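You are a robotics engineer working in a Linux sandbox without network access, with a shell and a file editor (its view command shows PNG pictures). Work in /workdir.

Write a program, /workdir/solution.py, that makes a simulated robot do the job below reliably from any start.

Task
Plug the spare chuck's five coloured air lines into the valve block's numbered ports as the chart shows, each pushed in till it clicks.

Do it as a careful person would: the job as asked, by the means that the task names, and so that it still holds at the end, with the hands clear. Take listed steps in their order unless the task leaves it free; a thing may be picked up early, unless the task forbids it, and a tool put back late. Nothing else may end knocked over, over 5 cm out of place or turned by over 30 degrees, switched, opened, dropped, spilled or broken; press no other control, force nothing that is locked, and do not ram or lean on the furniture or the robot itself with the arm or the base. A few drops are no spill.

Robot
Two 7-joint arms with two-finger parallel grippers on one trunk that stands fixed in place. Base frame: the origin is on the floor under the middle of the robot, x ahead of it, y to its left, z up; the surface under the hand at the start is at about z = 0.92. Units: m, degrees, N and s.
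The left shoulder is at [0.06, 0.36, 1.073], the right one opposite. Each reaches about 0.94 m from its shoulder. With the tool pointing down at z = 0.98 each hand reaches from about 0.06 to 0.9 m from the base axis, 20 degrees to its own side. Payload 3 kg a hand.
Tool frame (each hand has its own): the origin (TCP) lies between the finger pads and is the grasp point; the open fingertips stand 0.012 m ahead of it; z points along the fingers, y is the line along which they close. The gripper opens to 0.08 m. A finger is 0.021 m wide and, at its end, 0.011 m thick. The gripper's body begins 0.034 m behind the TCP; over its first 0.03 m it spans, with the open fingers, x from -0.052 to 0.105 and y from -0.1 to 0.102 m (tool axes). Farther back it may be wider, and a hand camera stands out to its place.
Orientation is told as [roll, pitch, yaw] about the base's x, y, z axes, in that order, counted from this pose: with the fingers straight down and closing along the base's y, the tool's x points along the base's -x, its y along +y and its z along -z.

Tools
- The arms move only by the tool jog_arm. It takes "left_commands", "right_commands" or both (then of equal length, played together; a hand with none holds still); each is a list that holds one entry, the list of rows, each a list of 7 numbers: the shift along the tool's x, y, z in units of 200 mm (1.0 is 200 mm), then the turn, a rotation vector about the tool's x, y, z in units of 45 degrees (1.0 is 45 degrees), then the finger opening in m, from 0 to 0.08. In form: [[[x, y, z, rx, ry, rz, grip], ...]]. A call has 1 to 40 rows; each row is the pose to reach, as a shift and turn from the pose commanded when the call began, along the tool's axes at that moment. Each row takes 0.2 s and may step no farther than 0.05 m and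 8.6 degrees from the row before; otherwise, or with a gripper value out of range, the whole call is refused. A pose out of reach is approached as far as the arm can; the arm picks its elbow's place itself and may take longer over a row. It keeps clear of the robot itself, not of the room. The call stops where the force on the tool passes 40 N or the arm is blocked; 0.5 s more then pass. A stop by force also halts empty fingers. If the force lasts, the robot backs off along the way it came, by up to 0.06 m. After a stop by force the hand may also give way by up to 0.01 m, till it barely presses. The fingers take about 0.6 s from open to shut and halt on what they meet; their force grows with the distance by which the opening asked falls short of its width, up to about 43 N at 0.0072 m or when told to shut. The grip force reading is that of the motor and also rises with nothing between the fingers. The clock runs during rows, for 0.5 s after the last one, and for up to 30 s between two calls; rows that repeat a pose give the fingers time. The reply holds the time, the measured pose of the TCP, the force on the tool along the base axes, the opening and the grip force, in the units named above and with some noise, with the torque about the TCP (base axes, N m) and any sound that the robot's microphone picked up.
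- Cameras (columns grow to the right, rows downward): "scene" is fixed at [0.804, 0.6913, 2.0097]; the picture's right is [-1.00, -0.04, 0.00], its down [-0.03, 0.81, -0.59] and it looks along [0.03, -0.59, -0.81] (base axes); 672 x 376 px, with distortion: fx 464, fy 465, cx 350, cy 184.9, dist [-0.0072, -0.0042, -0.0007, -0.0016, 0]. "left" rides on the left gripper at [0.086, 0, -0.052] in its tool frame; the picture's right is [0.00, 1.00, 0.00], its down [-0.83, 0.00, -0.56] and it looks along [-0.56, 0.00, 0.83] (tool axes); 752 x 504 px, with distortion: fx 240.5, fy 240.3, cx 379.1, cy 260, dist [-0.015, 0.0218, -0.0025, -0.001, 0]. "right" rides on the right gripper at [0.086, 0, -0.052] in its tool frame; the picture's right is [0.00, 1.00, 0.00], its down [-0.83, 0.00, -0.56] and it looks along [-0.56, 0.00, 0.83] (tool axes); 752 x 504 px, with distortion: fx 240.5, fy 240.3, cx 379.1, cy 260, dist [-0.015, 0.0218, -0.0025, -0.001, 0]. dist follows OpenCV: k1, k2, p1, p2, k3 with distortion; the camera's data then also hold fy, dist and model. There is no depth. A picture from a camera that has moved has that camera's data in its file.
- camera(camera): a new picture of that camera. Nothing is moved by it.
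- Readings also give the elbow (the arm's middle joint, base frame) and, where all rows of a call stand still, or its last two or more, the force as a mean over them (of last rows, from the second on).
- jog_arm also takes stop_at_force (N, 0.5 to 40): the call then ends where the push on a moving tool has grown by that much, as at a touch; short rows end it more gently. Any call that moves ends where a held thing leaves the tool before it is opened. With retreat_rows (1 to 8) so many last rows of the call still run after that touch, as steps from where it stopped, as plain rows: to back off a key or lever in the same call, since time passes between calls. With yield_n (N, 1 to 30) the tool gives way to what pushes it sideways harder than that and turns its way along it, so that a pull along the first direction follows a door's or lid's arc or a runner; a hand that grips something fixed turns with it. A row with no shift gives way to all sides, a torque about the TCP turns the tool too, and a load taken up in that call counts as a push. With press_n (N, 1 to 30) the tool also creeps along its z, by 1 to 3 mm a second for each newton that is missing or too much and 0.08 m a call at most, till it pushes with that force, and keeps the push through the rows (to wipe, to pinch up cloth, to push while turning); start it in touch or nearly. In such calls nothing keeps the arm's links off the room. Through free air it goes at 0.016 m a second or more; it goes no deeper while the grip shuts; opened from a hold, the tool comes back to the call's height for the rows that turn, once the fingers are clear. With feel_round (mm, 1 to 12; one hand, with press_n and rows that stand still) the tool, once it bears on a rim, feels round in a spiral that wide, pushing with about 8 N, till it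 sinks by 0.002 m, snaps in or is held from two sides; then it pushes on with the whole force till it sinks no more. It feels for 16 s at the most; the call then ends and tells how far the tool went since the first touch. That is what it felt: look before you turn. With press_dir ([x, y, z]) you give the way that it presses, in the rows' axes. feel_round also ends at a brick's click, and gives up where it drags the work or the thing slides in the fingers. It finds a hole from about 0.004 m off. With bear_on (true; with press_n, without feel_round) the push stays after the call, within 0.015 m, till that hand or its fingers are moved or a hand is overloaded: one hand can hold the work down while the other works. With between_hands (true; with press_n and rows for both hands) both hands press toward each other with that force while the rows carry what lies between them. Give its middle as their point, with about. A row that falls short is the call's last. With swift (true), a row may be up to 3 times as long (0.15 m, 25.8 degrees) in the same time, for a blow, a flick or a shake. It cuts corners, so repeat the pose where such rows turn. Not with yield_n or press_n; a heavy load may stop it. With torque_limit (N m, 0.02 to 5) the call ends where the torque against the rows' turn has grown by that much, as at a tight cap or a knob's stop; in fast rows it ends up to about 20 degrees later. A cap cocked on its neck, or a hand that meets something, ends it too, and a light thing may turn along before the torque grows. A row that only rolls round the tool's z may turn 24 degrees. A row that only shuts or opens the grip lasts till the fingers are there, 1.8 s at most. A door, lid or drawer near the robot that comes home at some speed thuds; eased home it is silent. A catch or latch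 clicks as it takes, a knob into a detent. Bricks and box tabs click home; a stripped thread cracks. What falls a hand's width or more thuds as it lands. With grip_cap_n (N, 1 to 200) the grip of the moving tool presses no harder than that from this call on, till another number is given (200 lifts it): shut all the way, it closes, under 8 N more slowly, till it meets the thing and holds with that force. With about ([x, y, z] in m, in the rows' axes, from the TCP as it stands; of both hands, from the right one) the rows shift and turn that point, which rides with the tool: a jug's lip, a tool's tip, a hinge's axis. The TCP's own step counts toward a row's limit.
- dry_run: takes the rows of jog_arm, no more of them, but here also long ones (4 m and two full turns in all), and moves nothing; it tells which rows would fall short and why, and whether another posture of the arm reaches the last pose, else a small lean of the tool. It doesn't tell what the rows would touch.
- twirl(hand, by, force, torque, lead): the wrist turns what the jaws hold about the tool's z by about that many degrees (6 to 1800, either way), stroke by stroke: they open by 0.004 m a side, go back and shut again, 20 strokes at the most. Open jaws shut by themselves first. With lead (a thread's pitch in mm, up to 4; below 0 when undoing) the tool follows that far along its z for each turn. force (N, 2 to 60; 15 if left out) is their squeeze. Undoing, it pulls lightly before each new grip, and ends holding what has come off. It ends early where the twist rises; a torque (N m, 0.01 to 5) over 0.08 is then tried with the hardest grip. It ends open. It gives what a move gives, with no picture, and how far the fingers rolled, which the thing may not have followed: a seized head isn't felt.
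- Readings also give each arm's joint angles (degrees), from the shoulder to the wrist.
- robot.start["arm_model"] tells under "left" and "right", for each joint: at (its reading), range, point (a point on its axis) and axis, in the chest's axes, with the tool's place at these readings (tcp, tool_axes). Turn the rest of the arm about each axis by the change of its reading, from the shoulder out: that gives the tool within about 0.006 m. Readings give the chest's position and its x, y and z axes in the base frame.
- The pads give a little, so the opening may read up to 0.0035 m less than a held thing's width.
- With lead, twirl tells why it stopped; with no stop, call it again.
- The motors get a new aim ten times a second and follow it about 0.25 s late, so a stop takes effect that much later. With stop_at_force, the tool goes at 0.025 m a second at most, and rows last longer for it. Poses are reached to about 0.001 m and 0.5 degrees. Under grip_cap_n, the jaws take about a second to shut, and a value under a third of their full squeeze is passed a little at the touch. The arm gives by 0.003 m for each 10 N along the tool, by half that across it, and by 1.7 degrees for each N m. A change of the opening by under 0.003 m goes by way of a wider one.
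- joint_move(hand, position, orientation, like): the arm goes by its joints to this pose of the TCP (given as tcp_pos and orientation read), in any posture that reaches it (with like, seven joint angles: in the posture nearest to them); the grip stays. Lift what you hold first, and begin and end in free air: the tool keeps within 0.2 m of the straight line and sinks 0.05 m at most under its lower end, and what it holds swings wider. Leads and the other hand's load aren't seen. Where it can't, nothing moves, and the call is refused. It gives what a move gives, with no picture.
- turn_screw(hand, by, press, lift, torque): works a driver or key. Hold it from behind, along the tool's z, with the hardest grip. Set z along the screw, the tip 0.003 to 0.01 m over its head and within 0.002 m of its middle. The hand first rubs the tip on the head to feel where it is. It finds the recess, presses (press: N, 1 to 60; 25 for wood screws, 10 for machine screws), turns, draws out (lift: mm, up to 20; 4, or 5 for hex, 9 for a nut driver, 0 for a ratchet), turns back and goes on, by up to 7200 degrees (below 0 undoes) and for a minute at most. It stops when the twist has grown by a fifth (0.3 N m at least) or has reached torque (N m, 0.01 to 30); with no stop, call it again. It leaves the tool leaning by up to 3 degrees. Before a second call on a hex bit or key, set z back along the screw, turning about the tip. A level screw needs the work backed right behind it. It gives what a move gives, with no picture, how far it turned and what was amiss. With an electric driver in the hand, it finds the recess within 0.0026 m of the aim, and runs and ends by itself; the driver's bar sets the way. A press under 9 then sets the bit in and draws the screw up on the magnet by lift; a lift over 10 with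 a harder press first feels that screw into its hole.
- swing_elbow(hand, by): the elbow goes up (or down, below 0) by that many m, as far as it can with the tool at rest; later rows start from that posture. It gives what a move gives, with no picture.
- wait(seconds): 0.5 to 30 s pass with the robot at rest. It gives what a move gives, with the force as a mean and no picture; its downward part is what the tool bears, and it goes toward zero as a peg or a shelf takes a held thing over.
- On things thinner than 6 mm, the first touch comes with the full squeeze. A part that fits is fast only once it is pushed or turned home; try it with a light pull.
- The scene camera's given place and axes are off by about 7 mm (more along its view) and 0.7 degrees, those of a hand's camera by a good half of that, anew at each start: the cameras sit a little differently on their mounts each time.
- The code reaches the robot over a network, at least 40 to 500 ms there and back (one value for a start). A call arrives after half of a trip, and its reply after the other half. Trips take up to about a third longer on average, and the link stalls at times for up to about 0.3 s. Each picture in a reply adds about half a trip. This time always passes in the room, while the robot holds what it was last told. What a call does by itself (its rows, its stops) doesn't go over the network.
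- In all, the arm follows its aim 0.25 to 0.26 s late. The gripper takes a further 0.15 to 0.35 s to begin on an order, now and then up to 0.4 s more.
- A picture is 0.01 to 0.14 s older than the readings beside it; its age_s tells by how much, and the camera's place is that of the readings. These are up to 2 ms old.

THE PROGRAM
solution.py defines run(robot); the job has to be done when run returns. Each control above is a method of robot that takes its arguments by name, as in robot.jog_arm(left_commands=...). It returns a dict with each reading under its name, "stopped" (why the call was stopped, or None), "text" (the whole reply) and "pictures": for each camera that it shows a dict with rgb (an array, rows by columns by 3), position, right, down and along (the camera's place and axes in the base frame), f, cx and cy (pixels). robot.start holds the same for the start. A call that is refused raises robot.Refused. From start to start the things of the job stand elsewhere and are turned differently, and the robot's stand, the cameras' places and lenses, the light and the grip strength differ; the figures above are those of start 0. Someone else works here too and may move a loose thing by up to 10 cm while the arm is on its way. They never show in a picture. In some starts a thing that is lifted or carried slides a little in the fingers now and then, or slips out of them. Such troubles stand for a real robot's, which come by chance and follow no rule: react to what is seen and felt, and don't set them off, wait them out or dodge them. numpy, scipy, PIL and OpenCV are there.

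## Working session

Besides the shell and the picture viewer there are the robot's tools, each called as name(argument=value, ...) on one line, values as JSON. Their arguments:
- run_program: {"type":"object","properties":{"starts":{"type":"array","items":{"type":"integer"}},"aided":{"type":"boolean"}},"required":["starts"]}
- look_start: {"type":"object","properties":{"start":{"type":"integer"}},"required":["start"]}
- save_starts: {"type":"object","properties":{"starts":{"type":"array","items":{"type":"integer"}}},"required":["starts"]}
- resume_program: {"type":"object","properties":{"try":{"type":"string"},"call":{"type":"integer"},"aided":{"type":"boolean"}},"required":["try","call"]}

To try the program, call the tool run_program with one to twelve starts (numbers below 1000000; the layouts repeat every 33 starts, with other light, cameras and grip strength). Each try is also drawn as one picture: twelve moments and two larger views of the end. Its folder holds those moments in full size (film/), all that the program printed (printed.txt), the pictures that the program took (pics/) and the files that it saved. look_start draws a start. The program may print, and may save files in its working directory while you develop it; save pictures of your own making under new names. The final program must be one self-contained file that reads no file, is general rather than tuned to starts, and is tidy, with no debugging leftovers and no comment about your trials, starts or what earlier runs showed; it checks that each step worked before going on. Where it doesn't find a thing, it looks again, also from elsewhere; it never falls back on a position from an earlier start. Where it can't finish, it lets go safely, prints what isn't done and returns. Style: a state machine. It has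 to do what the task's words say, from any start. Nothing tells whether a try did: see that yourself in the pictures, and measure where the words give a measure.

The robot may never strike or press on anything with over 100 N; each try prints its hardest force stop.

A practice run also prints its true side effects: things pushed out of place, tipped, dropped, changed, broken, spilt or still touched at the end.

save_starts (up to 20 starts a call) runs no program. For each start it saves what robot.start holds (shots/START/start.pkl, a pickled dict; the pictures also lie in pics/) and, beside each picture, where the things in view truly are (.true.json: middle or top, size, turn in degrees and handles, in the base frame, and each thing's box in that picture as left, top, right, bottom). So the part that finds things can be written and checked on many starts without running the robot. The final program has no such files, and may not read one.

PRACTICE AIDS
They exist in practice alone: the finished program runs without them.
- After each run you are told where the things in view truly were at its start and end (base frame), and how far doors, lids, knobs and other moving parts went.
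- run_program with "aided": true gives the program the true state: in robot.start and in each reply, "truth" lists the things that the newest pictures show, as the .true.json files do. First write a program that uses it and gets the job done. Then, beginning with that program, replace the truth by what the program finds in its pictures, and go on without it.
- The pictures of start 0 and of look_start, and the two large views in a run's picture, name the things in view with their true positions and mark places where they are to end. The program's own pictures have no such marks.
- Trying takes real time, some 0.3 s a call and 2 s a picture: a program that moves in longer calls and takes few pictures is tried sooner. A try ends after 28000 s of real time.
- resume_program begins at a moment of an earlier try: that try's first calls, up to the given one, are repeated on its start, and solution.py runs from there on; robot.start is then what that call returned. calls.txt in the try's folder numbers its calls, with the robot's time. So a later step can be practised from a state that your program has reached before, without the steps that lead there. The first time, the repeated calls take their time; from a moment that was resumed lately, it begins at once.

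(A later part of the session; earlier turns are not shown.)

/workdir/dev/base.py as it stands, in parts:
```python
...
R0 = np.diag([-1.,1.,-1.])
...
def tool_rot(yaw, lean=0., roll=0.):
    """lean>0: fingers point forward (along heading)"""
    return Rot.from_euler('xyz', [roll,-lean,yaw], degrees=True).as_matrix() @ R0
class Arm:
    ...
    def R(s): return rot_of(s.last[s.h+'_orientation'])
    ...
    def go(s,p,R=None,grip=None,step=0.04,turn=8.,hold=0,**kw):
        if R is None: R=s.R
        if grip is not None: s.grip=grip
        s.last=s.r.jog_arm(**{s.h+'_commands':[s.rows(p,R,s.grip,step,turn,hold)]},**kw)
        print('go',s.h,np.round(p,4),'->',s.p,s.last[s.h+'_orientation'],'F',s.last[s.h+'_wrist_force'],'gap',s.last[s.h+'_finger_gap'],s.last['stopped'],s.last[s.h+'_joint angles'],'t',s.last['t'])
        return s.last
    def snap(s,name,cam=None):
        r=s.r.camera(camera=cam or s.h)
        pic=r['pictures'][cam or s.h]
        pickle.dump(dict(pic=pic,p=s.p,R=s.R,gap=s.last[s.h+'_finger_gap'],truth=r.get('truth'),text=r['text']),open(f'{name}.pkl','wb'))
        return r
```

View /workdir/runs/004_start3/film.png

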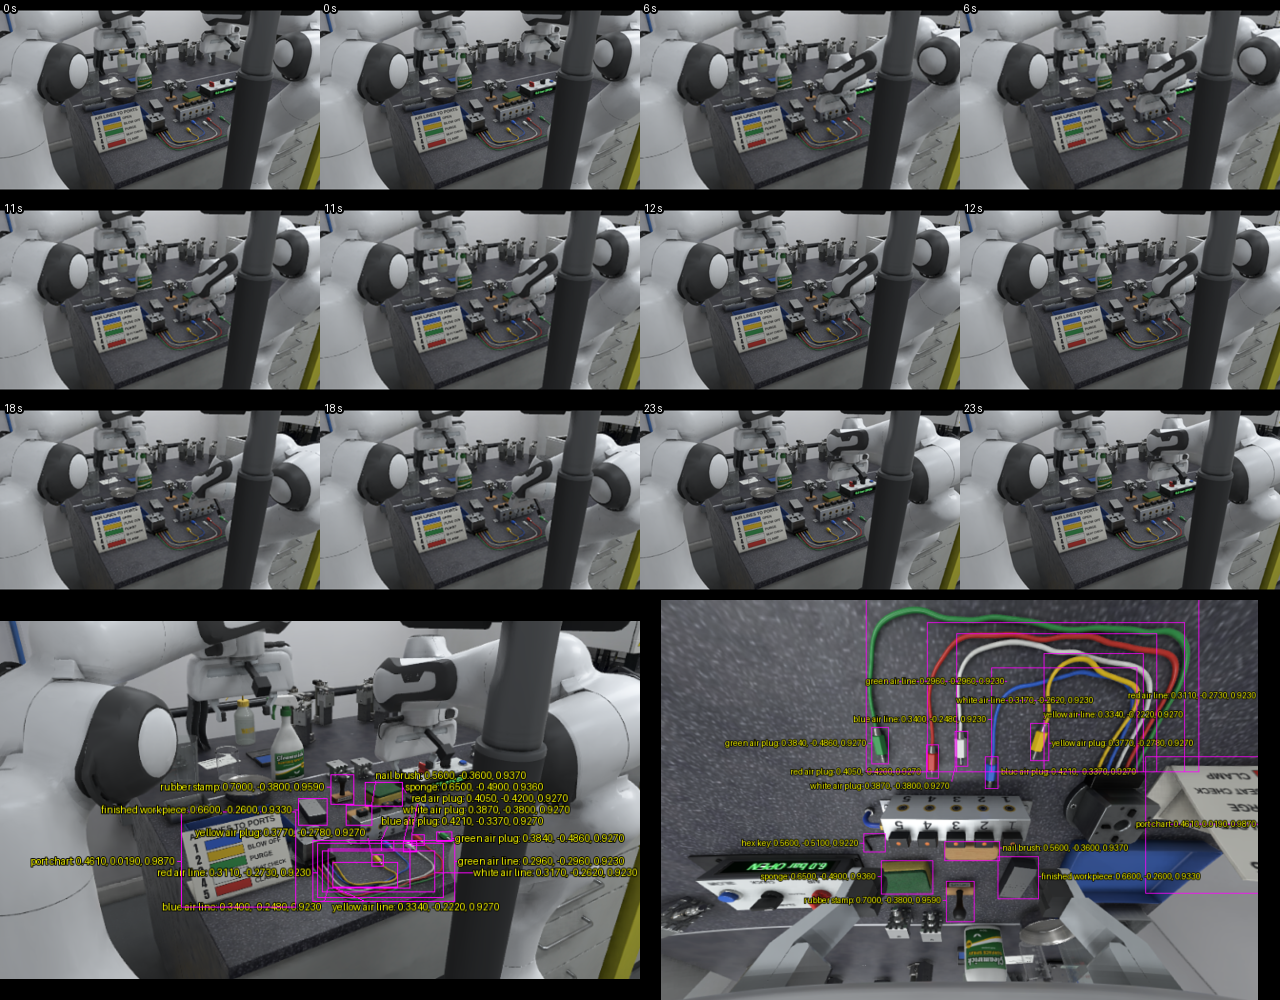

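```bash
cd /workdir; cat > dev/mont.py <<'EOF'
import pickle,sys,numpy as np,cv2
from PIL import Image
def load(f): return pickle.load(open(f,'rb'))
def mont(ims,cols,out):
    h=max(i.shape[0] for i in ims); w=max(i.shape[1] for i in ims)
    ims=[np.pad(i,((0,h-i.shape[0]),(0,w-i.shape[1]),(0,0))) for i in ims]
    while len(ims)%cols: ims.append(ims[0]*0)
    Image.fromarray(np.vstack([np.hstack(ims[i:i+cols]) for i in range(0,len(ims),cols)])).save(out)
def up(im): return np.ascontiguousarray(im[::-1,::-1])
def zoom(im,k): return cv2.resize(im,None,fx=k,fy=k,interpolation=cv2.INTER_CUBIC)
def label(im,t):
    im=np.ascontiguousarray(im); cv2.putText(im,str(t),(5,18),0,0.6,(255,255,0),2); return im
EOF
python3 -c "
import sys; sys.path.insert(0,'dev')
from mont import *
d='runs/004_start3/'
mont([label(up(load(d+n+'.pkl')['pic']['rgb']),n) for n in ['a1','a2','a5','a6','a9','a10']],2,'v/a.png')
mont([zoom(up(load(d+'a6.pkl')['pic']['rgb'])[100:400,180:580],4)],1,'v/b.png')
"
```

```text
(no output)
```

View /workdir/v/a.png

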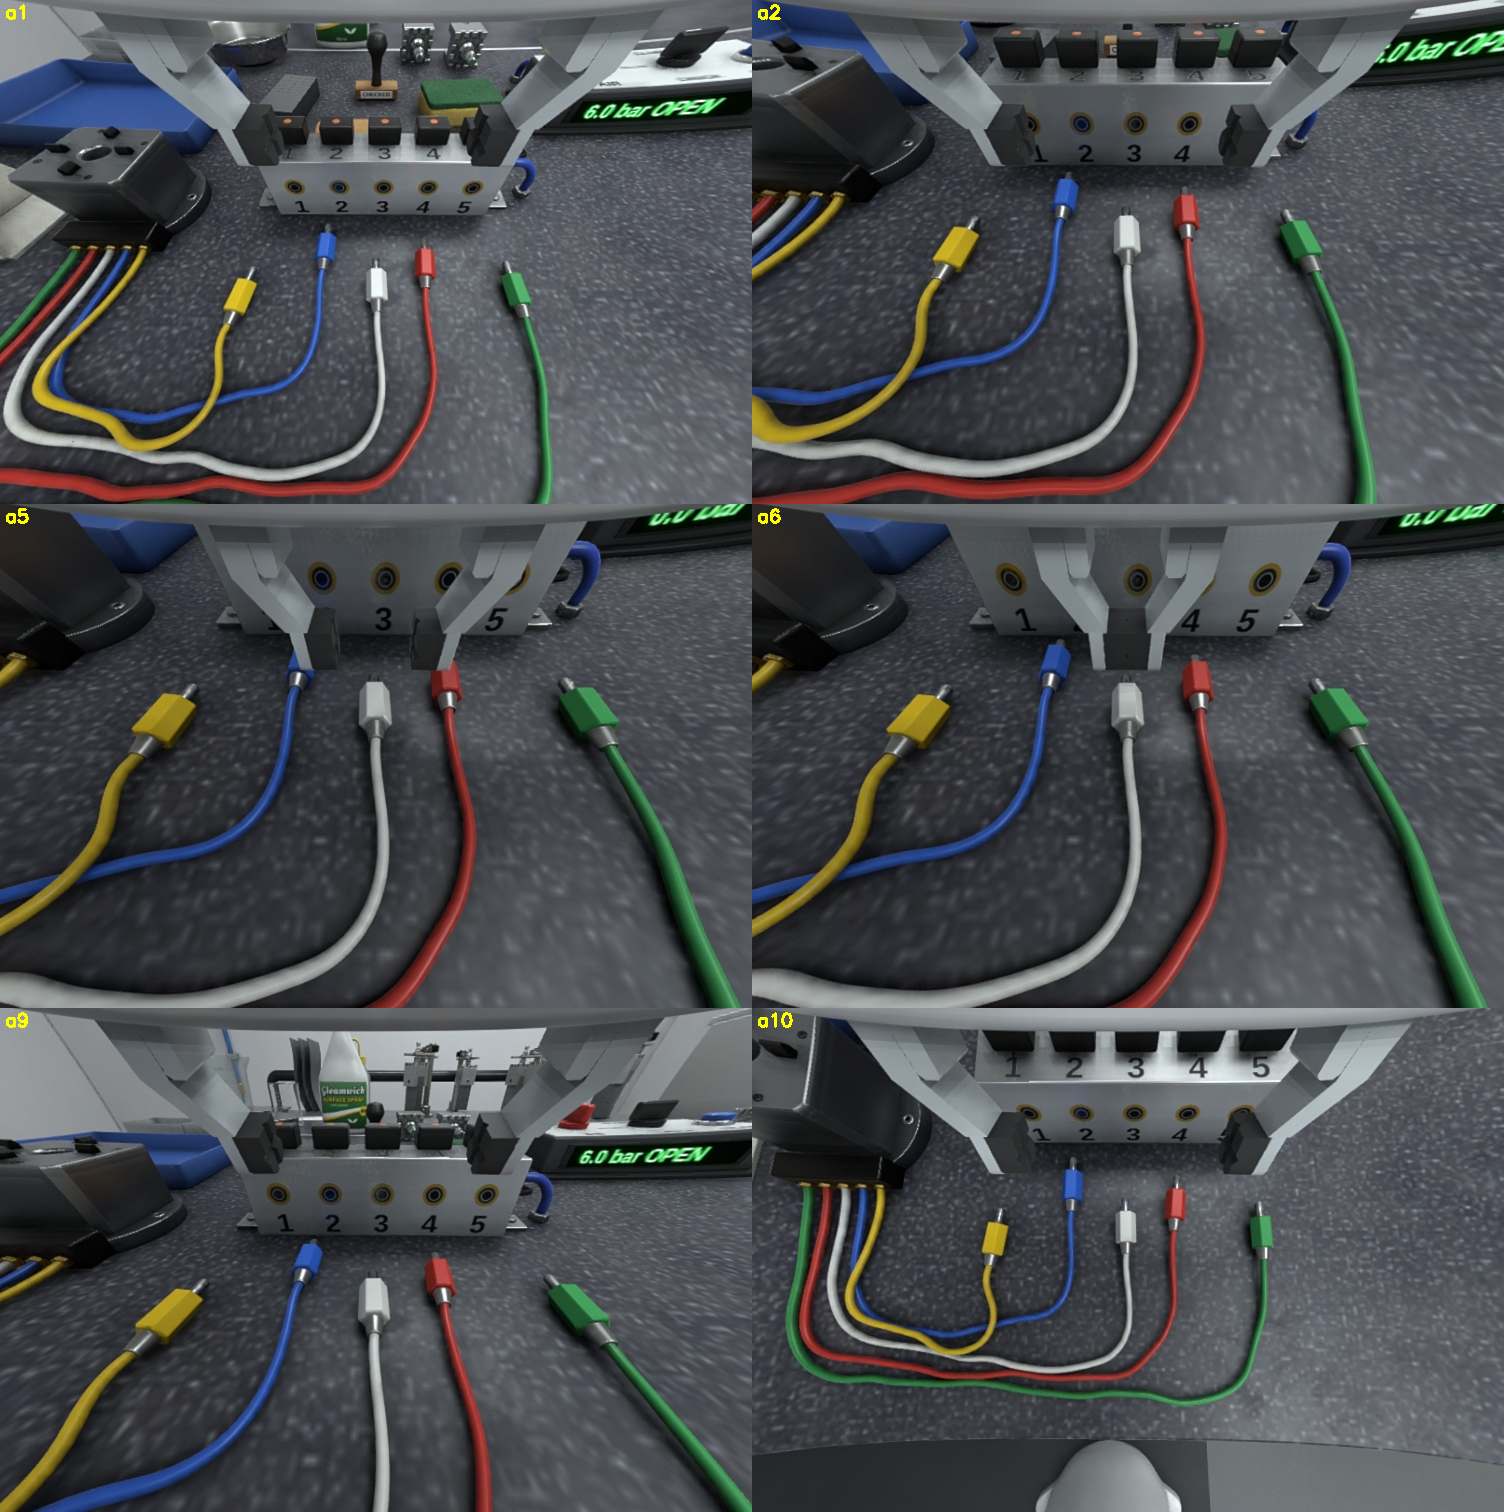

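View /workdir/v/b.png

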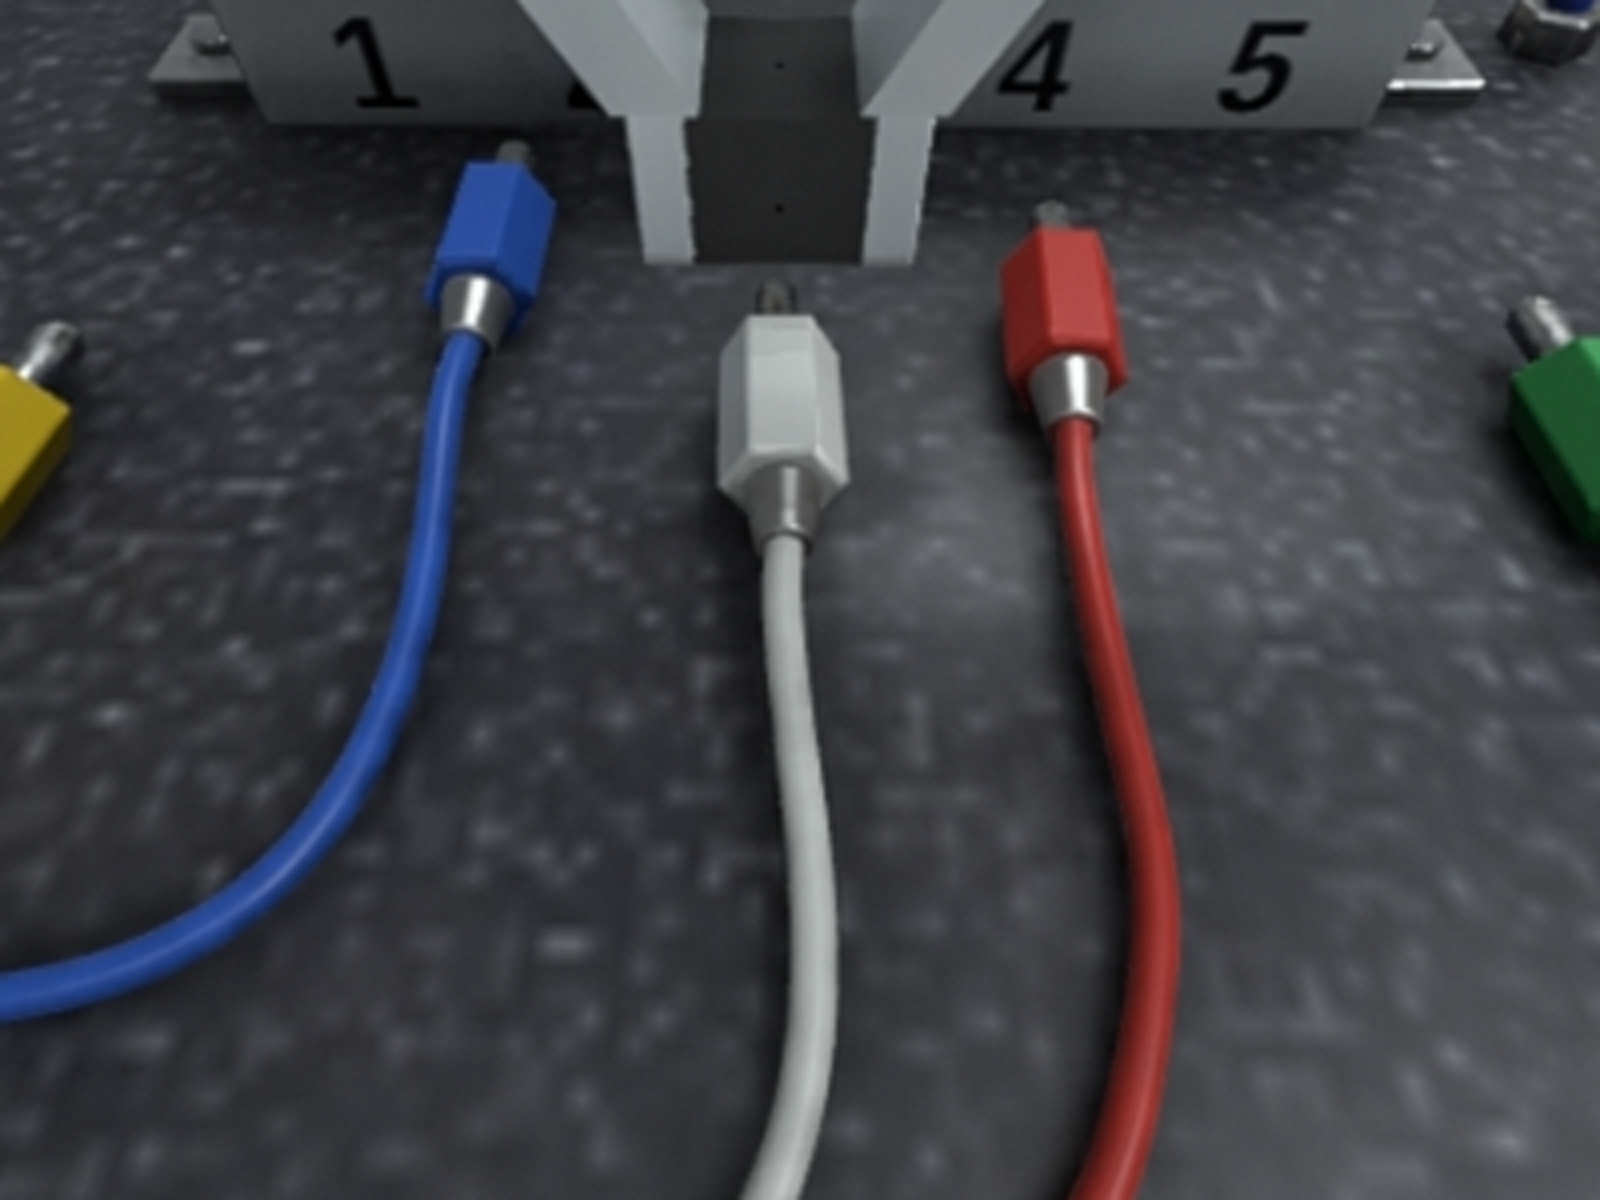

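```bash
cd /workdir; python3 -c "
import sys; sys.path.insert(0,'dev')
from mont import *
d='runs/004_start3/'
mont([zoom(up(load(d+'a5.pkl')['pic']['rgb'])[40:140,290:490],8),zoom(up(load(d+'a9.pkl')['pic']['rgb'])[150:250,260:460],8),zoom(up(load(d+'a1.pkl')['pic']['rgb'])[140:240,280:480],8)],1,'v/b.png')
for n in ['a0','a1','a2','a5','a7','a9','a10']:
    x=load(d+n+'.pkl'); pic=x['pic']
    Rc=np.array([pic['right'],pic['down'],pic['along']]).T
    print(n,np.round(x['R'].T@(pic['position']-x['p']),4),np.round(x['R'].T@Rc,4).tolist(),pic['age_s'])
"
```

```text
a0 [ 0.0864  0.0011 -0.0526] [[-0.0011, -0.8267, -0.5628], [1.0, -0.0019, 0.0007], [-0.0017, -0.5628, 0.8267]] 0.028
a1 [ 0.086   0.0004 -0.0517] [[-0.0007, -0.8265, -0.563], [1.0, -0.0008, 0.0], [-0.0004, -0.563, 0.8265]] 0.05
a2 [ 0.0862  0.0007 -0.0522] [[-0.0012, -0.8269, -0.5624], [1.0, -0.0014, -0.0001], [-0.0007, -0.5624, 0.8269]] 0.019
a5 [ 0.0863  0.0003 -0.052 ] [[-0.0014, -0.8262, -0.5634], [1.0, -0.0016, -0.0001], [-0.0007, -0.5634, 0.8262]] 0.03
a7 [ 0.0863  0.0002 -0.052 ] [[-0.0032, -0.8269, -0.5625], [1.0, -0.0029, -0.0015], [-0.0003, -0.5625, 0.8269]] 0.028
a9 [ 0.0866  0.     -0.0516] [[-0.0002, -0.8268, -0.5626], [1.0, -0.0013, 0.0014], [-0.0018, -0.5626, 0.8268]] 0.023
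a10 [ 0.0862  0.0005 -0.0522] [[-0.0002, -0.8269, -0.5623], [1.0, -0.0007, 0.0009], [-0.0012, -0.5623, 0.8269]] 0.029
```

View /workdir/v/b.png

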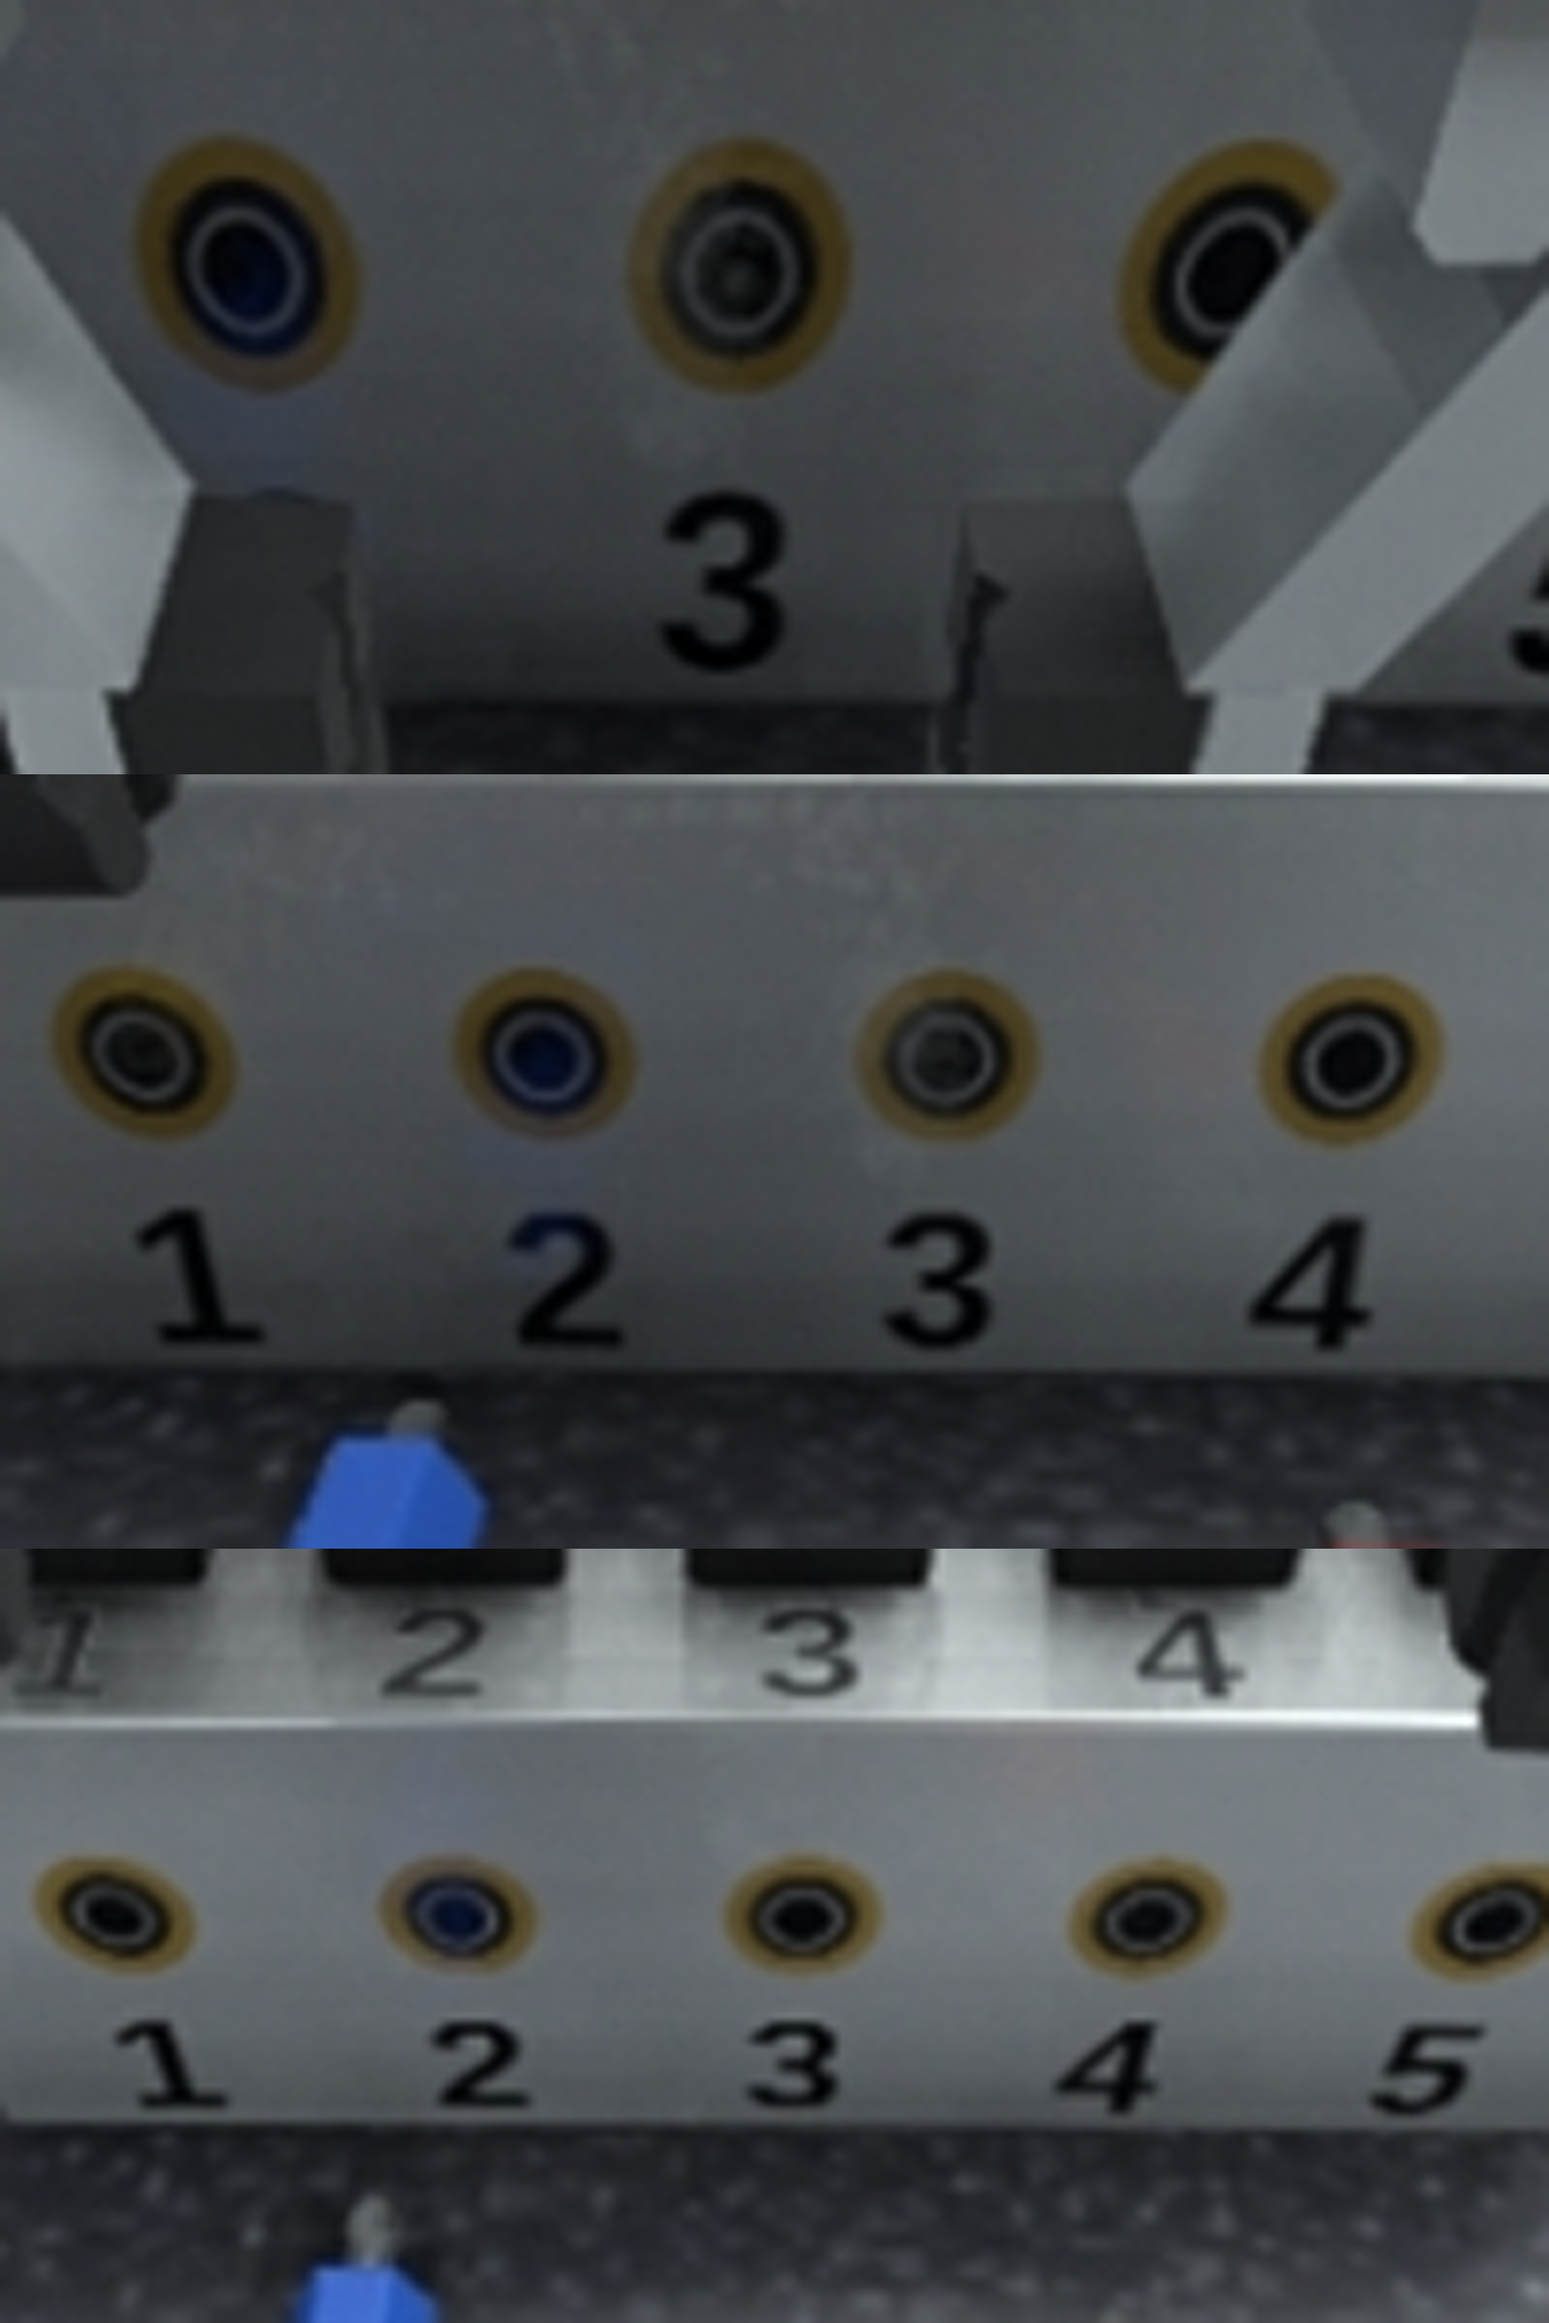

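```bash
cd /workdir; cat > dev/cam.py <<'EOF'
import numpy as np, cv2
from scipy.spatial.transform import Rotation as Rot
class View:
    def __init__(s,pic,corr=np.zeros(6)):
        s.pic=pic; s.rgb=pic['rgb']
        s.R0=Rot.from_matrix(np.array([pic['right'],pic['down'],pic['along']]).T).as_matrix(); s.p0=np.array(pic['position'],float)
        s.K=np.array([[pic['f'],0,pic['cx']],[0,pic.get('fy',pic['f']),pic['cy']],[0,0,1.]]); s.D=np.array(pic['dist'],float)
        s.set(corr)
    def set(s,c):
        s.p=s.p0+s.R0@c[:3]; s.R=s.R0@Rot.from_rotvec(c[3:]).as_matrix()
    def proj(s,P):
        P=np.asarray(P,float); q=(P-s.p)@s.R
        x=q[...,0]/q[...,2]; y=q[...,1]/q[...,2]; r2=x*x+y*y; k1,k2,p1,p2,k3=s.D
        g=1+r2*(k1+r2*(k2+r2*k3))
        u=x*g+2*p1*x*y+p2*(r2+2*x*x); v=y*g+p1*(r2+2*y*y)+2*p2*x*y
        return np.stack([u*s.K[0,0]+s.K[0,2],v*s.K[1,1]+s.K[1,2]],-1)
    def ray(s,uv):
        uv=np.asarray(uv,float)
        n=cv2.undistortPointsIter(uv.reshape(-1,1,2),s.K,s.D,None,None,(3,30,1e-9)).reshape(-1,2)
        d=np.c_[n,np.ones(len(n))]@s.R.T
        return d.reshape(uv.shape[:-1]+(3,))
    def hit(s,uv,p,n):
        d=s.ray(uv); t=((np.array(p)-s.p)@n)/(d@n); return s.p+d*np.asarray(t)[...,None]
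    def rect(s,o,ax,ay,w,h,res,im=None):
        gx,gy=np.meshgrid((np.arange(w)-(w-1)/2)*res,(np.arange(h)-(h-1)/2)*res)
        uv=s.proj(o+gx[...,None]*ax+gy[...,None]*ay).astype(np.float32)
        return cv2.remap(s.rgb if im is None else im,uv[...,0],uv[...,1],cv2.INTER_CUBIC)
EOF
cat > dev/t1.py <<'EOF'
import sys; sys.path.insert(0,'dev')
from mont import *; from cam import *
from scipy.optimize import least_squares
d='runs/004_start3/'
V={n:View(load(d+n+'.pkl')['pic']) for n in ['a%d'%i for i in range(11)]}
def U(x,y): return np.array([751-x,503-y],float)
def tri(obs):
    A=0;b=0
    for n,uv in obs:
        r=V[n].ray(uv); r/=np.linalg.norm(r); M=np.eye(3)-np.outer(r,r); A=A+M; b=b+M@V[n].p
    return np.linalg.solve(A,b)
P3=tri([('a1',U(383.5,187)),('a5',U(385,74)),('a9',U(382,186)),('a10',U(382,106))])
P1=tri([('a1',U(295,187)),('a6',U(259,74)),('a9',U(278.5,186))])
print(P1,P3,np.linalg.norm(P1-P3))
ax=(P3-P1); ax[2]=0; ax/=np.linalg.norm(ax)
mont([label(V[n].rect(P3,ax,np.array([0,0,-1.]),800,320,0.00025),n) for n in V],2,'v/a.png')
EOF
python3 dev/t1.py
```

```text
[ 0.46267069 -0.31234814  0.95773782] [ 0.46192725 -0.38764627  0.95768452] 0.07530182470938815
```

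View /workdir/v/a.png

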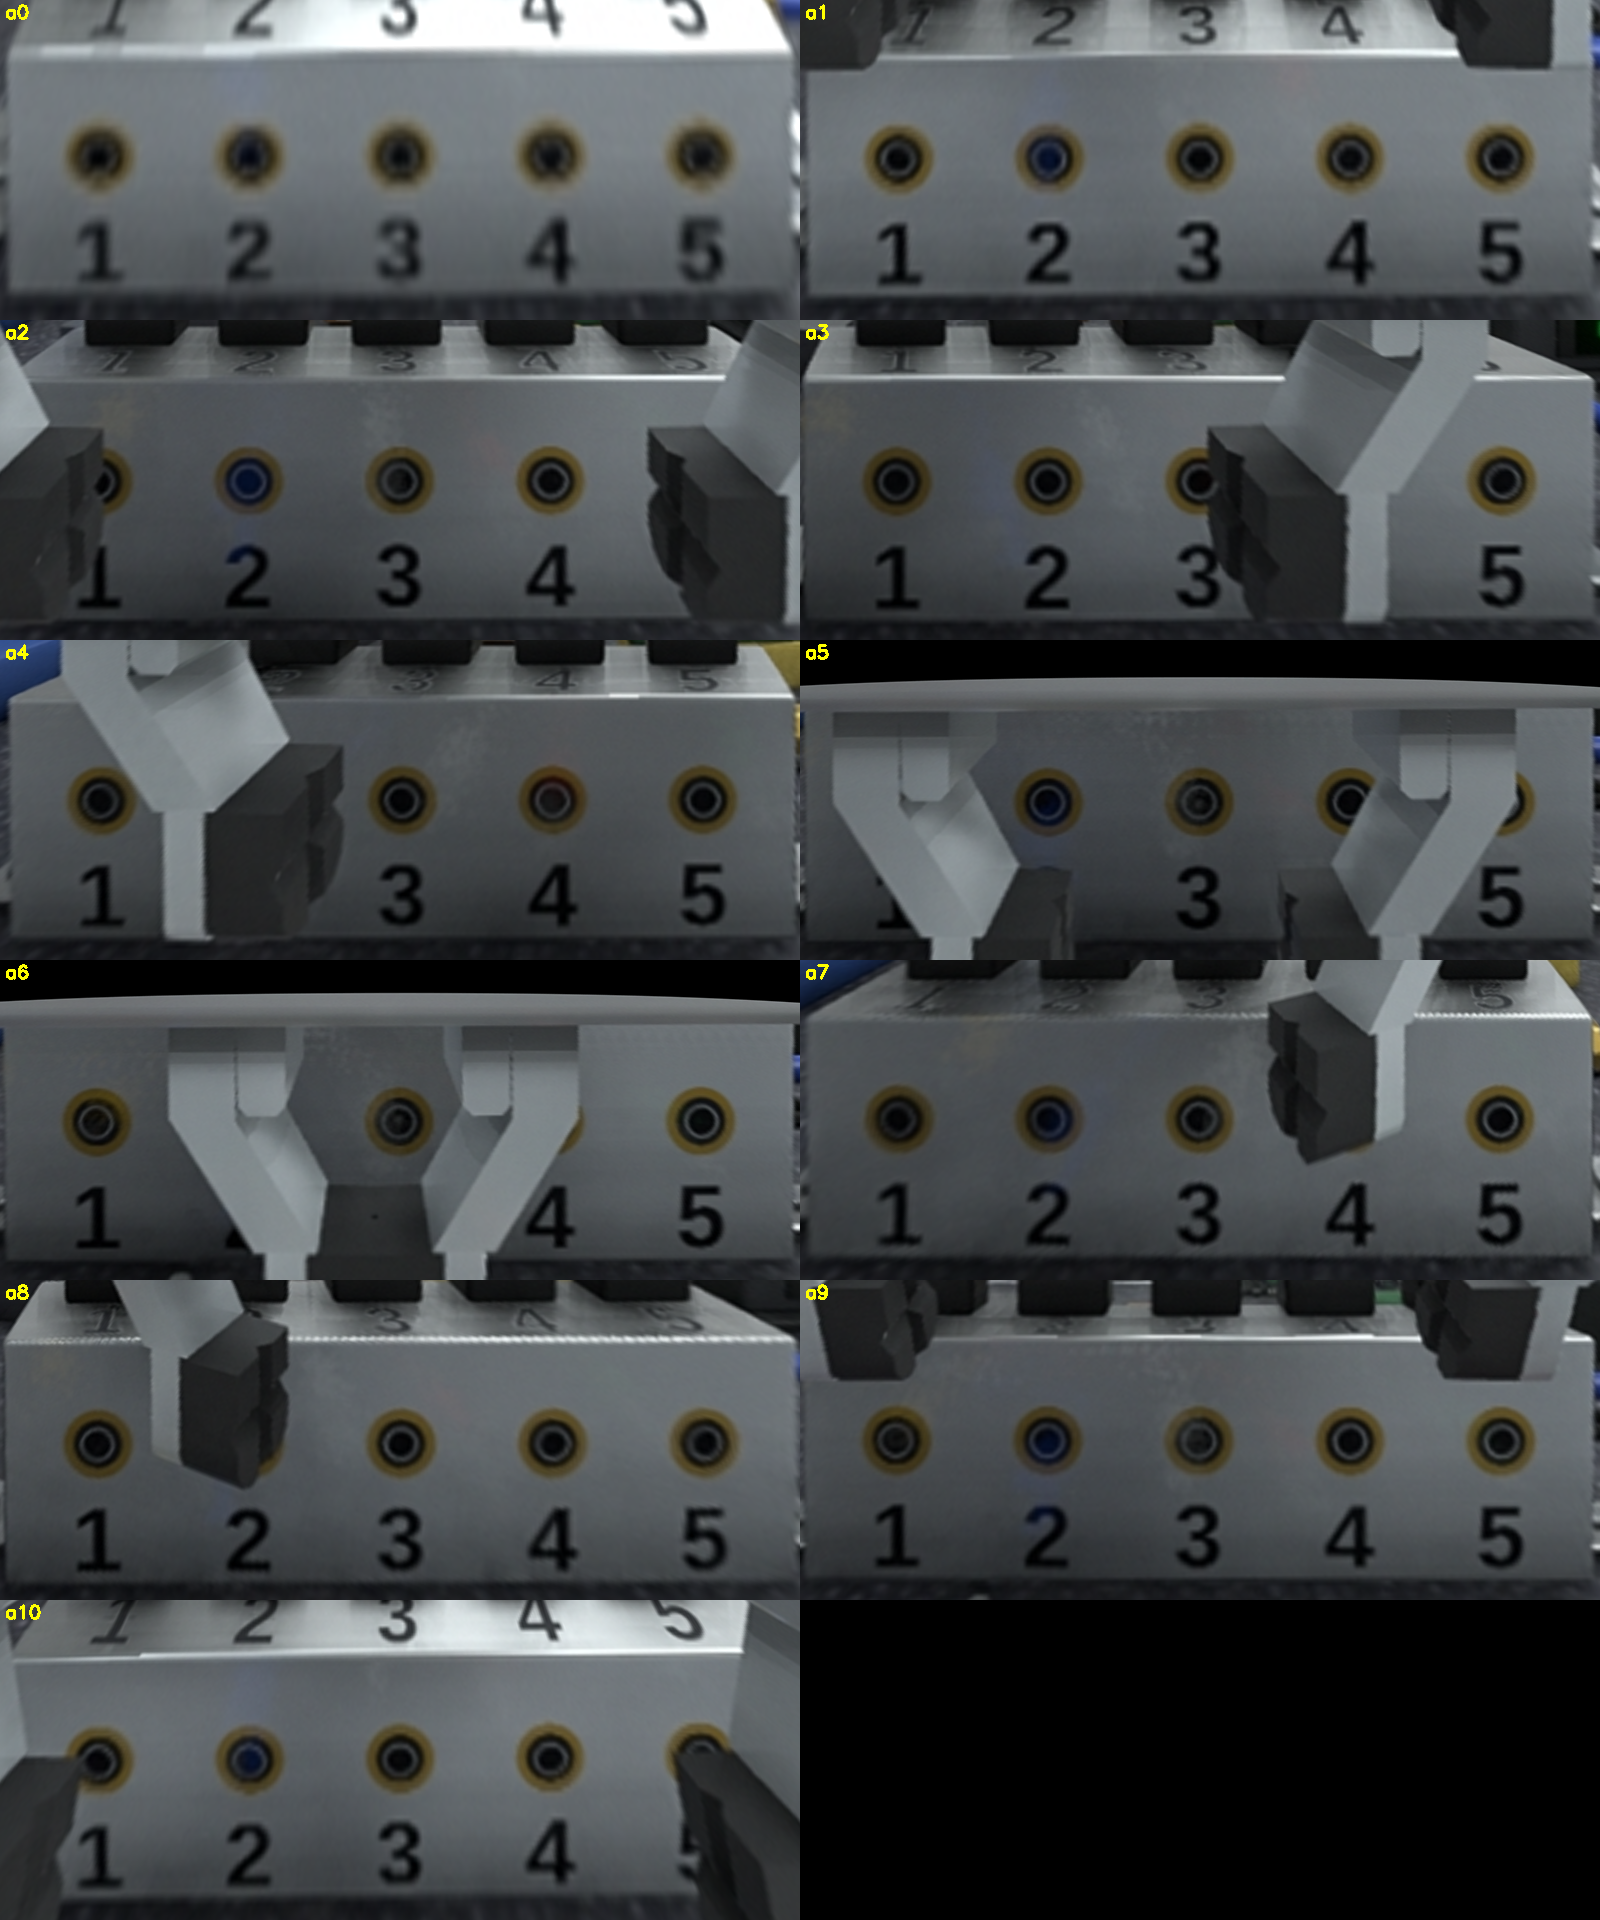

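```bash
cd /workdir; cat >> dev/t1.py <<'EOF'
def ring_fit(v,P,ax,res=0.00025,search=0.004):
    n=int((0.011+search)/res)*2+1
    im=v.rect(P,ax,np.array([0,0,-1.]),n,n,res).astype(np.float32)
    m=int(0.011/res); gx,gy=np.meshgrid(np.arange(-m,m+1)*res,np.arange(-m,m+1)*res); r=np.hypot(gx,gy)
    ring=cv2.GaussianBlur(((r>0.006)&(r<0.0085)).astype(np.float32),(0,0),2)
    dark=cv2.GaussianBlur(np.where(r<0.006,0.15,np.where(r<0.0085,0.7,1)).astype(np.float32),(0,0),2)
    yel=(im[...,0]+im[...,1])/2-im[...,2]
    s1=cv2.matchTemplate(yel,ring,cv2.TM_CCOEFF_NORMED); s2=cv2.matchTemplate(im[...,1],dark,cv2.TM_CCOEFF_NORMED)
    s=(s1+s2)/2
    j,i=np.unravel_index(s.argmax(),s.shape)
    if min(i,j)==0 or max(i,j)==len(s)-1: return None,0
    di=0.5*(s[j,i-1]-s[j,i+1])/(s[j,i-1]-2*s[j,i]+s[j,i+1]); dj=0.5*(s[j-1,i]-s[j+1,i])/(s[j-1,i]-2*s[j,i]+s[j+1,i])
    c=(len(s)-1)/2
    return v.proj(P+ax*(i+di-c)*res-np.array([0,0,1.])*(j+dj-c)*res),min(s1[j,i],s2[j,i])
Ps=np.array([P3+ax*0.0377*(k-2) for k in range(5)]); c=np.zeros(6)
for it in range(2):
    obs=[]
    for n,v in V.items():
        v.set(c); row=[]
        for k in range(5):
            uv,s=ring_fit(v,Ps[k],ax); row.append(round(float(s),2))
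            if s>0.8: obs.append((n,k,uv))
        if it: print(n,row)
    def f(x):
        for v in V.values(): v.set(x[:6])
        P=x[6:].reshape(5,3)
        return np.concatenate([V[n].proj(P[k])-uv for n,k,uv in obs])
    r=least_squares(f,np.r_[c,Ps.ravel()],x_scale=0.001); c=r.x[:6]; Ps=r.x[6:].reshape(5,3)
    sd=np.std(r.fun); cov=np.linalg.inv(r.jac.T@r.jac)*sd**2
    print('rms',sd,'corr mm',c[:3]*1000,'deg',np.degrees(c[3:]),'sd',np.sqrt(np.diag(cov))[:9]*1000); print(Ps, np.linalg.norm(np.diff(Ps,axis=0),axis=1))
for (n,k,uv),e in zip(obs,r.fun.reshape(-1,2)): print(n,k,np.round(e,2),end='; ')
np.save('dev/c3.npy',c)
EOF
python3 dev/t1.py
```

```text
[ 0.46267069 -0.31234814  0.95773782] [ 0.46192725 -0.38764627  0.95768452] 0.07530182470938815
rms 0.1050771273047541 corr mm [ 0.21342488 -0.63191144 -0.25176205] deg [ 0.14115401  0.42853953 -0.34680617] sd [0.1417336  0.14926688 0.10327995 0.57332492 0.54125042 0.45045588
 0.09716789 0.10650064 0.12970593]
[[ 0.46221373 -0.30974243  0.95632485]
 [ 0.46224132 -0.34775653  0.95624548]
 [ 0.46221149 -0.3857041   0.95621668]
 [ 0.46221462 -0.4236055   0.95614676]
 [ 0.46200972 -0.46148682  0.95622402]] [0.03801418 0.0379476  0.03790147 0.03788195]
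a0 [0.8, 0.78, 0.81, 0.82, 0.81]
a1 [0.93, 0.84, 0.93, 0.93, 0.93]
a2 [0.63, 0.82, 0.94, 0.95, 0.0]
a3 [0.95, 0.95, 0.49, 0.0, 0.96]
a4 [0.88, 0.0, 0.95, 0.94, 0.94]
a5 [-0.12, 0.89, 0.93, 0.71, 0.15]
a6 [0.93, -0.01, 0.9, -0.29, 0.94]
a7 [0.94, 0.85, 0.94, 0.36, 0.94]
a8 [0.95, 0.37, 0.94, 0.95, 0.94]
a9 [0.94, 0.85, 0.95, 0.95, 0.95]
a10 [0.81, 0.9, 0.96, 0.95, 0.57]
rms 0.10319369637812581 corr mm [ 0.24279563 -0.66093162 -0.23421284] deg [ 0.13832643  0.42396974 -0.34764983] sd [0.13705225 0.14092994 0.09936906 0.52235571 0.51891518 0.44168866
 0.09229714 0.1033541  0.1270201 ]
[[ 0.46219313 -0.30973126  0.95630702]
 [ 0.46222307 -0.34774029  0.95623651]
 [ 0.46220434 -0.38568738  0.95619838]
 [ 0.46219298 -0.42358403  0.95614087]
 [ 0.46200423 -0.46147148  0.95620519]] [0.03800911 0.03794711 0.0378967  0.03788797]
a0 0 [-0.02  0.02]; a0 2 [-0.08  0.09]; a0 3 [-0.07  0.07]; a0 4 [-0.16 -0.  ]; a1 0 [ 0.09 -0.13]; a1 1 [ 0.   -0.19]; a1 2 [ 0.02 -0.2 ]; a1 3 [-0.02 -0.18]; a1 4 [-0.11 -0.2 ]; a2 1 [-0.1  -0.06]; a2 2 [ 0.04 -0.03]; a2 3 [-0.03 -0.03]; a3 0 [ 0.17 -0.14]; a3 1 [ 0.17 -0.13]; a3 4 [ 0.11 -0.06]; a4 0 [ 0.02 -0.02]; a4 2 [ 0.04 -0.02]; a4 3 [ 0.1  -0.05]; a4 4 [ 0.14 -0.06]; a5 1 [-0.04  0.11]; a5 2 [0.06 0.07]; a6 0 [-0.31  0.11]; a6 2 [-0.08 -0.15]; a6 4 [-0.06 -0.08]; a7 0 [0.14 0.18]; a7 1 [0.04 0.21]; a7 2 [-0.04  0.1 ]; a7 4 [-0.06  0.19]; a8 0 [-0.    0.08]; a8 2 [-0.03  0.17]; a8 3 [0.05 0.16]; a8 4 [0.01 0.18]; a9 0 [-0.11 -0.03]; a9 1 [-0.12  0.02]; a9 2 [ 0.11 -0.03]; a9 3 [ 0.04 -0.05]; a9 4 [ 0.05 -0.01]; a10 0 [ 0.11 -0.05]; a10 1 [0.   0.04]; a10 2 [-0.05  0.02]; a10 3 [-0.05  0.06]; 
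```

```bash
cd /workdir; cat > dev/e2.py <<'EOF'
def run(robot):
    a=Arm(robot,'right'); b=Arm(robot,'left')
    a.go([0.45,-0.33,1.15],tool_rot(0),0.02,hold=2)
    b.last=a.last
    b.go([0.45,-0.08,1.20],tool_rot(-90,35),hold=2); b.snap('h0'); a.snap('r0')
    b.go([0.45,-0.13,1.24],tool_rot(-90,45),hold=2); b.snap('h1')
    b.go([0.45,-0.08,1.26],tool_rot(-90,35),hold=2); b.snap('h2')
    a.last=b.last
    a.go([0.45,-0.33,1.15],tool_rot(90),0.03,hold=2); b.last=a.last; b.snap('h3'); a.snap('r3')
    a.go([0.45,-0.33,1.15],tool_rot(0),0.08,hold=2)
    b.last=a.last; b.go([0.48,0.1,1.28],tool_rot(0))
    a.last=b.last
    a.go([0.50,-0.33,1.10],tool_rot(0,-34),hold=2); a.snap('t0')
    a.go([0.42,-0.36,1.04],tool_rot(0,-34),hold=2); a.snap('t1')
    a.go([0.42,-0.28,1.08],tool_rot(30,0),hold=2); a.snap('t2')
    a.go([0.45,-0.40,1.08],tool_rot(70,0),hold=2); a.snap('t3')
    a.go([0.45,-0.56,1.06],tool_rot(90,0),hold=2); a.snap('t4')
    a.go([0.40,-0.56,0.98],tool_rot(80,0),hold=2); a.snap('t5')
    a.go([0.40,-0.56,1.1],tool_rot(0,0),hold=2)
EOF
cat dev/base.py dev/e2.py > solution.py
```

```text
(no output)
```

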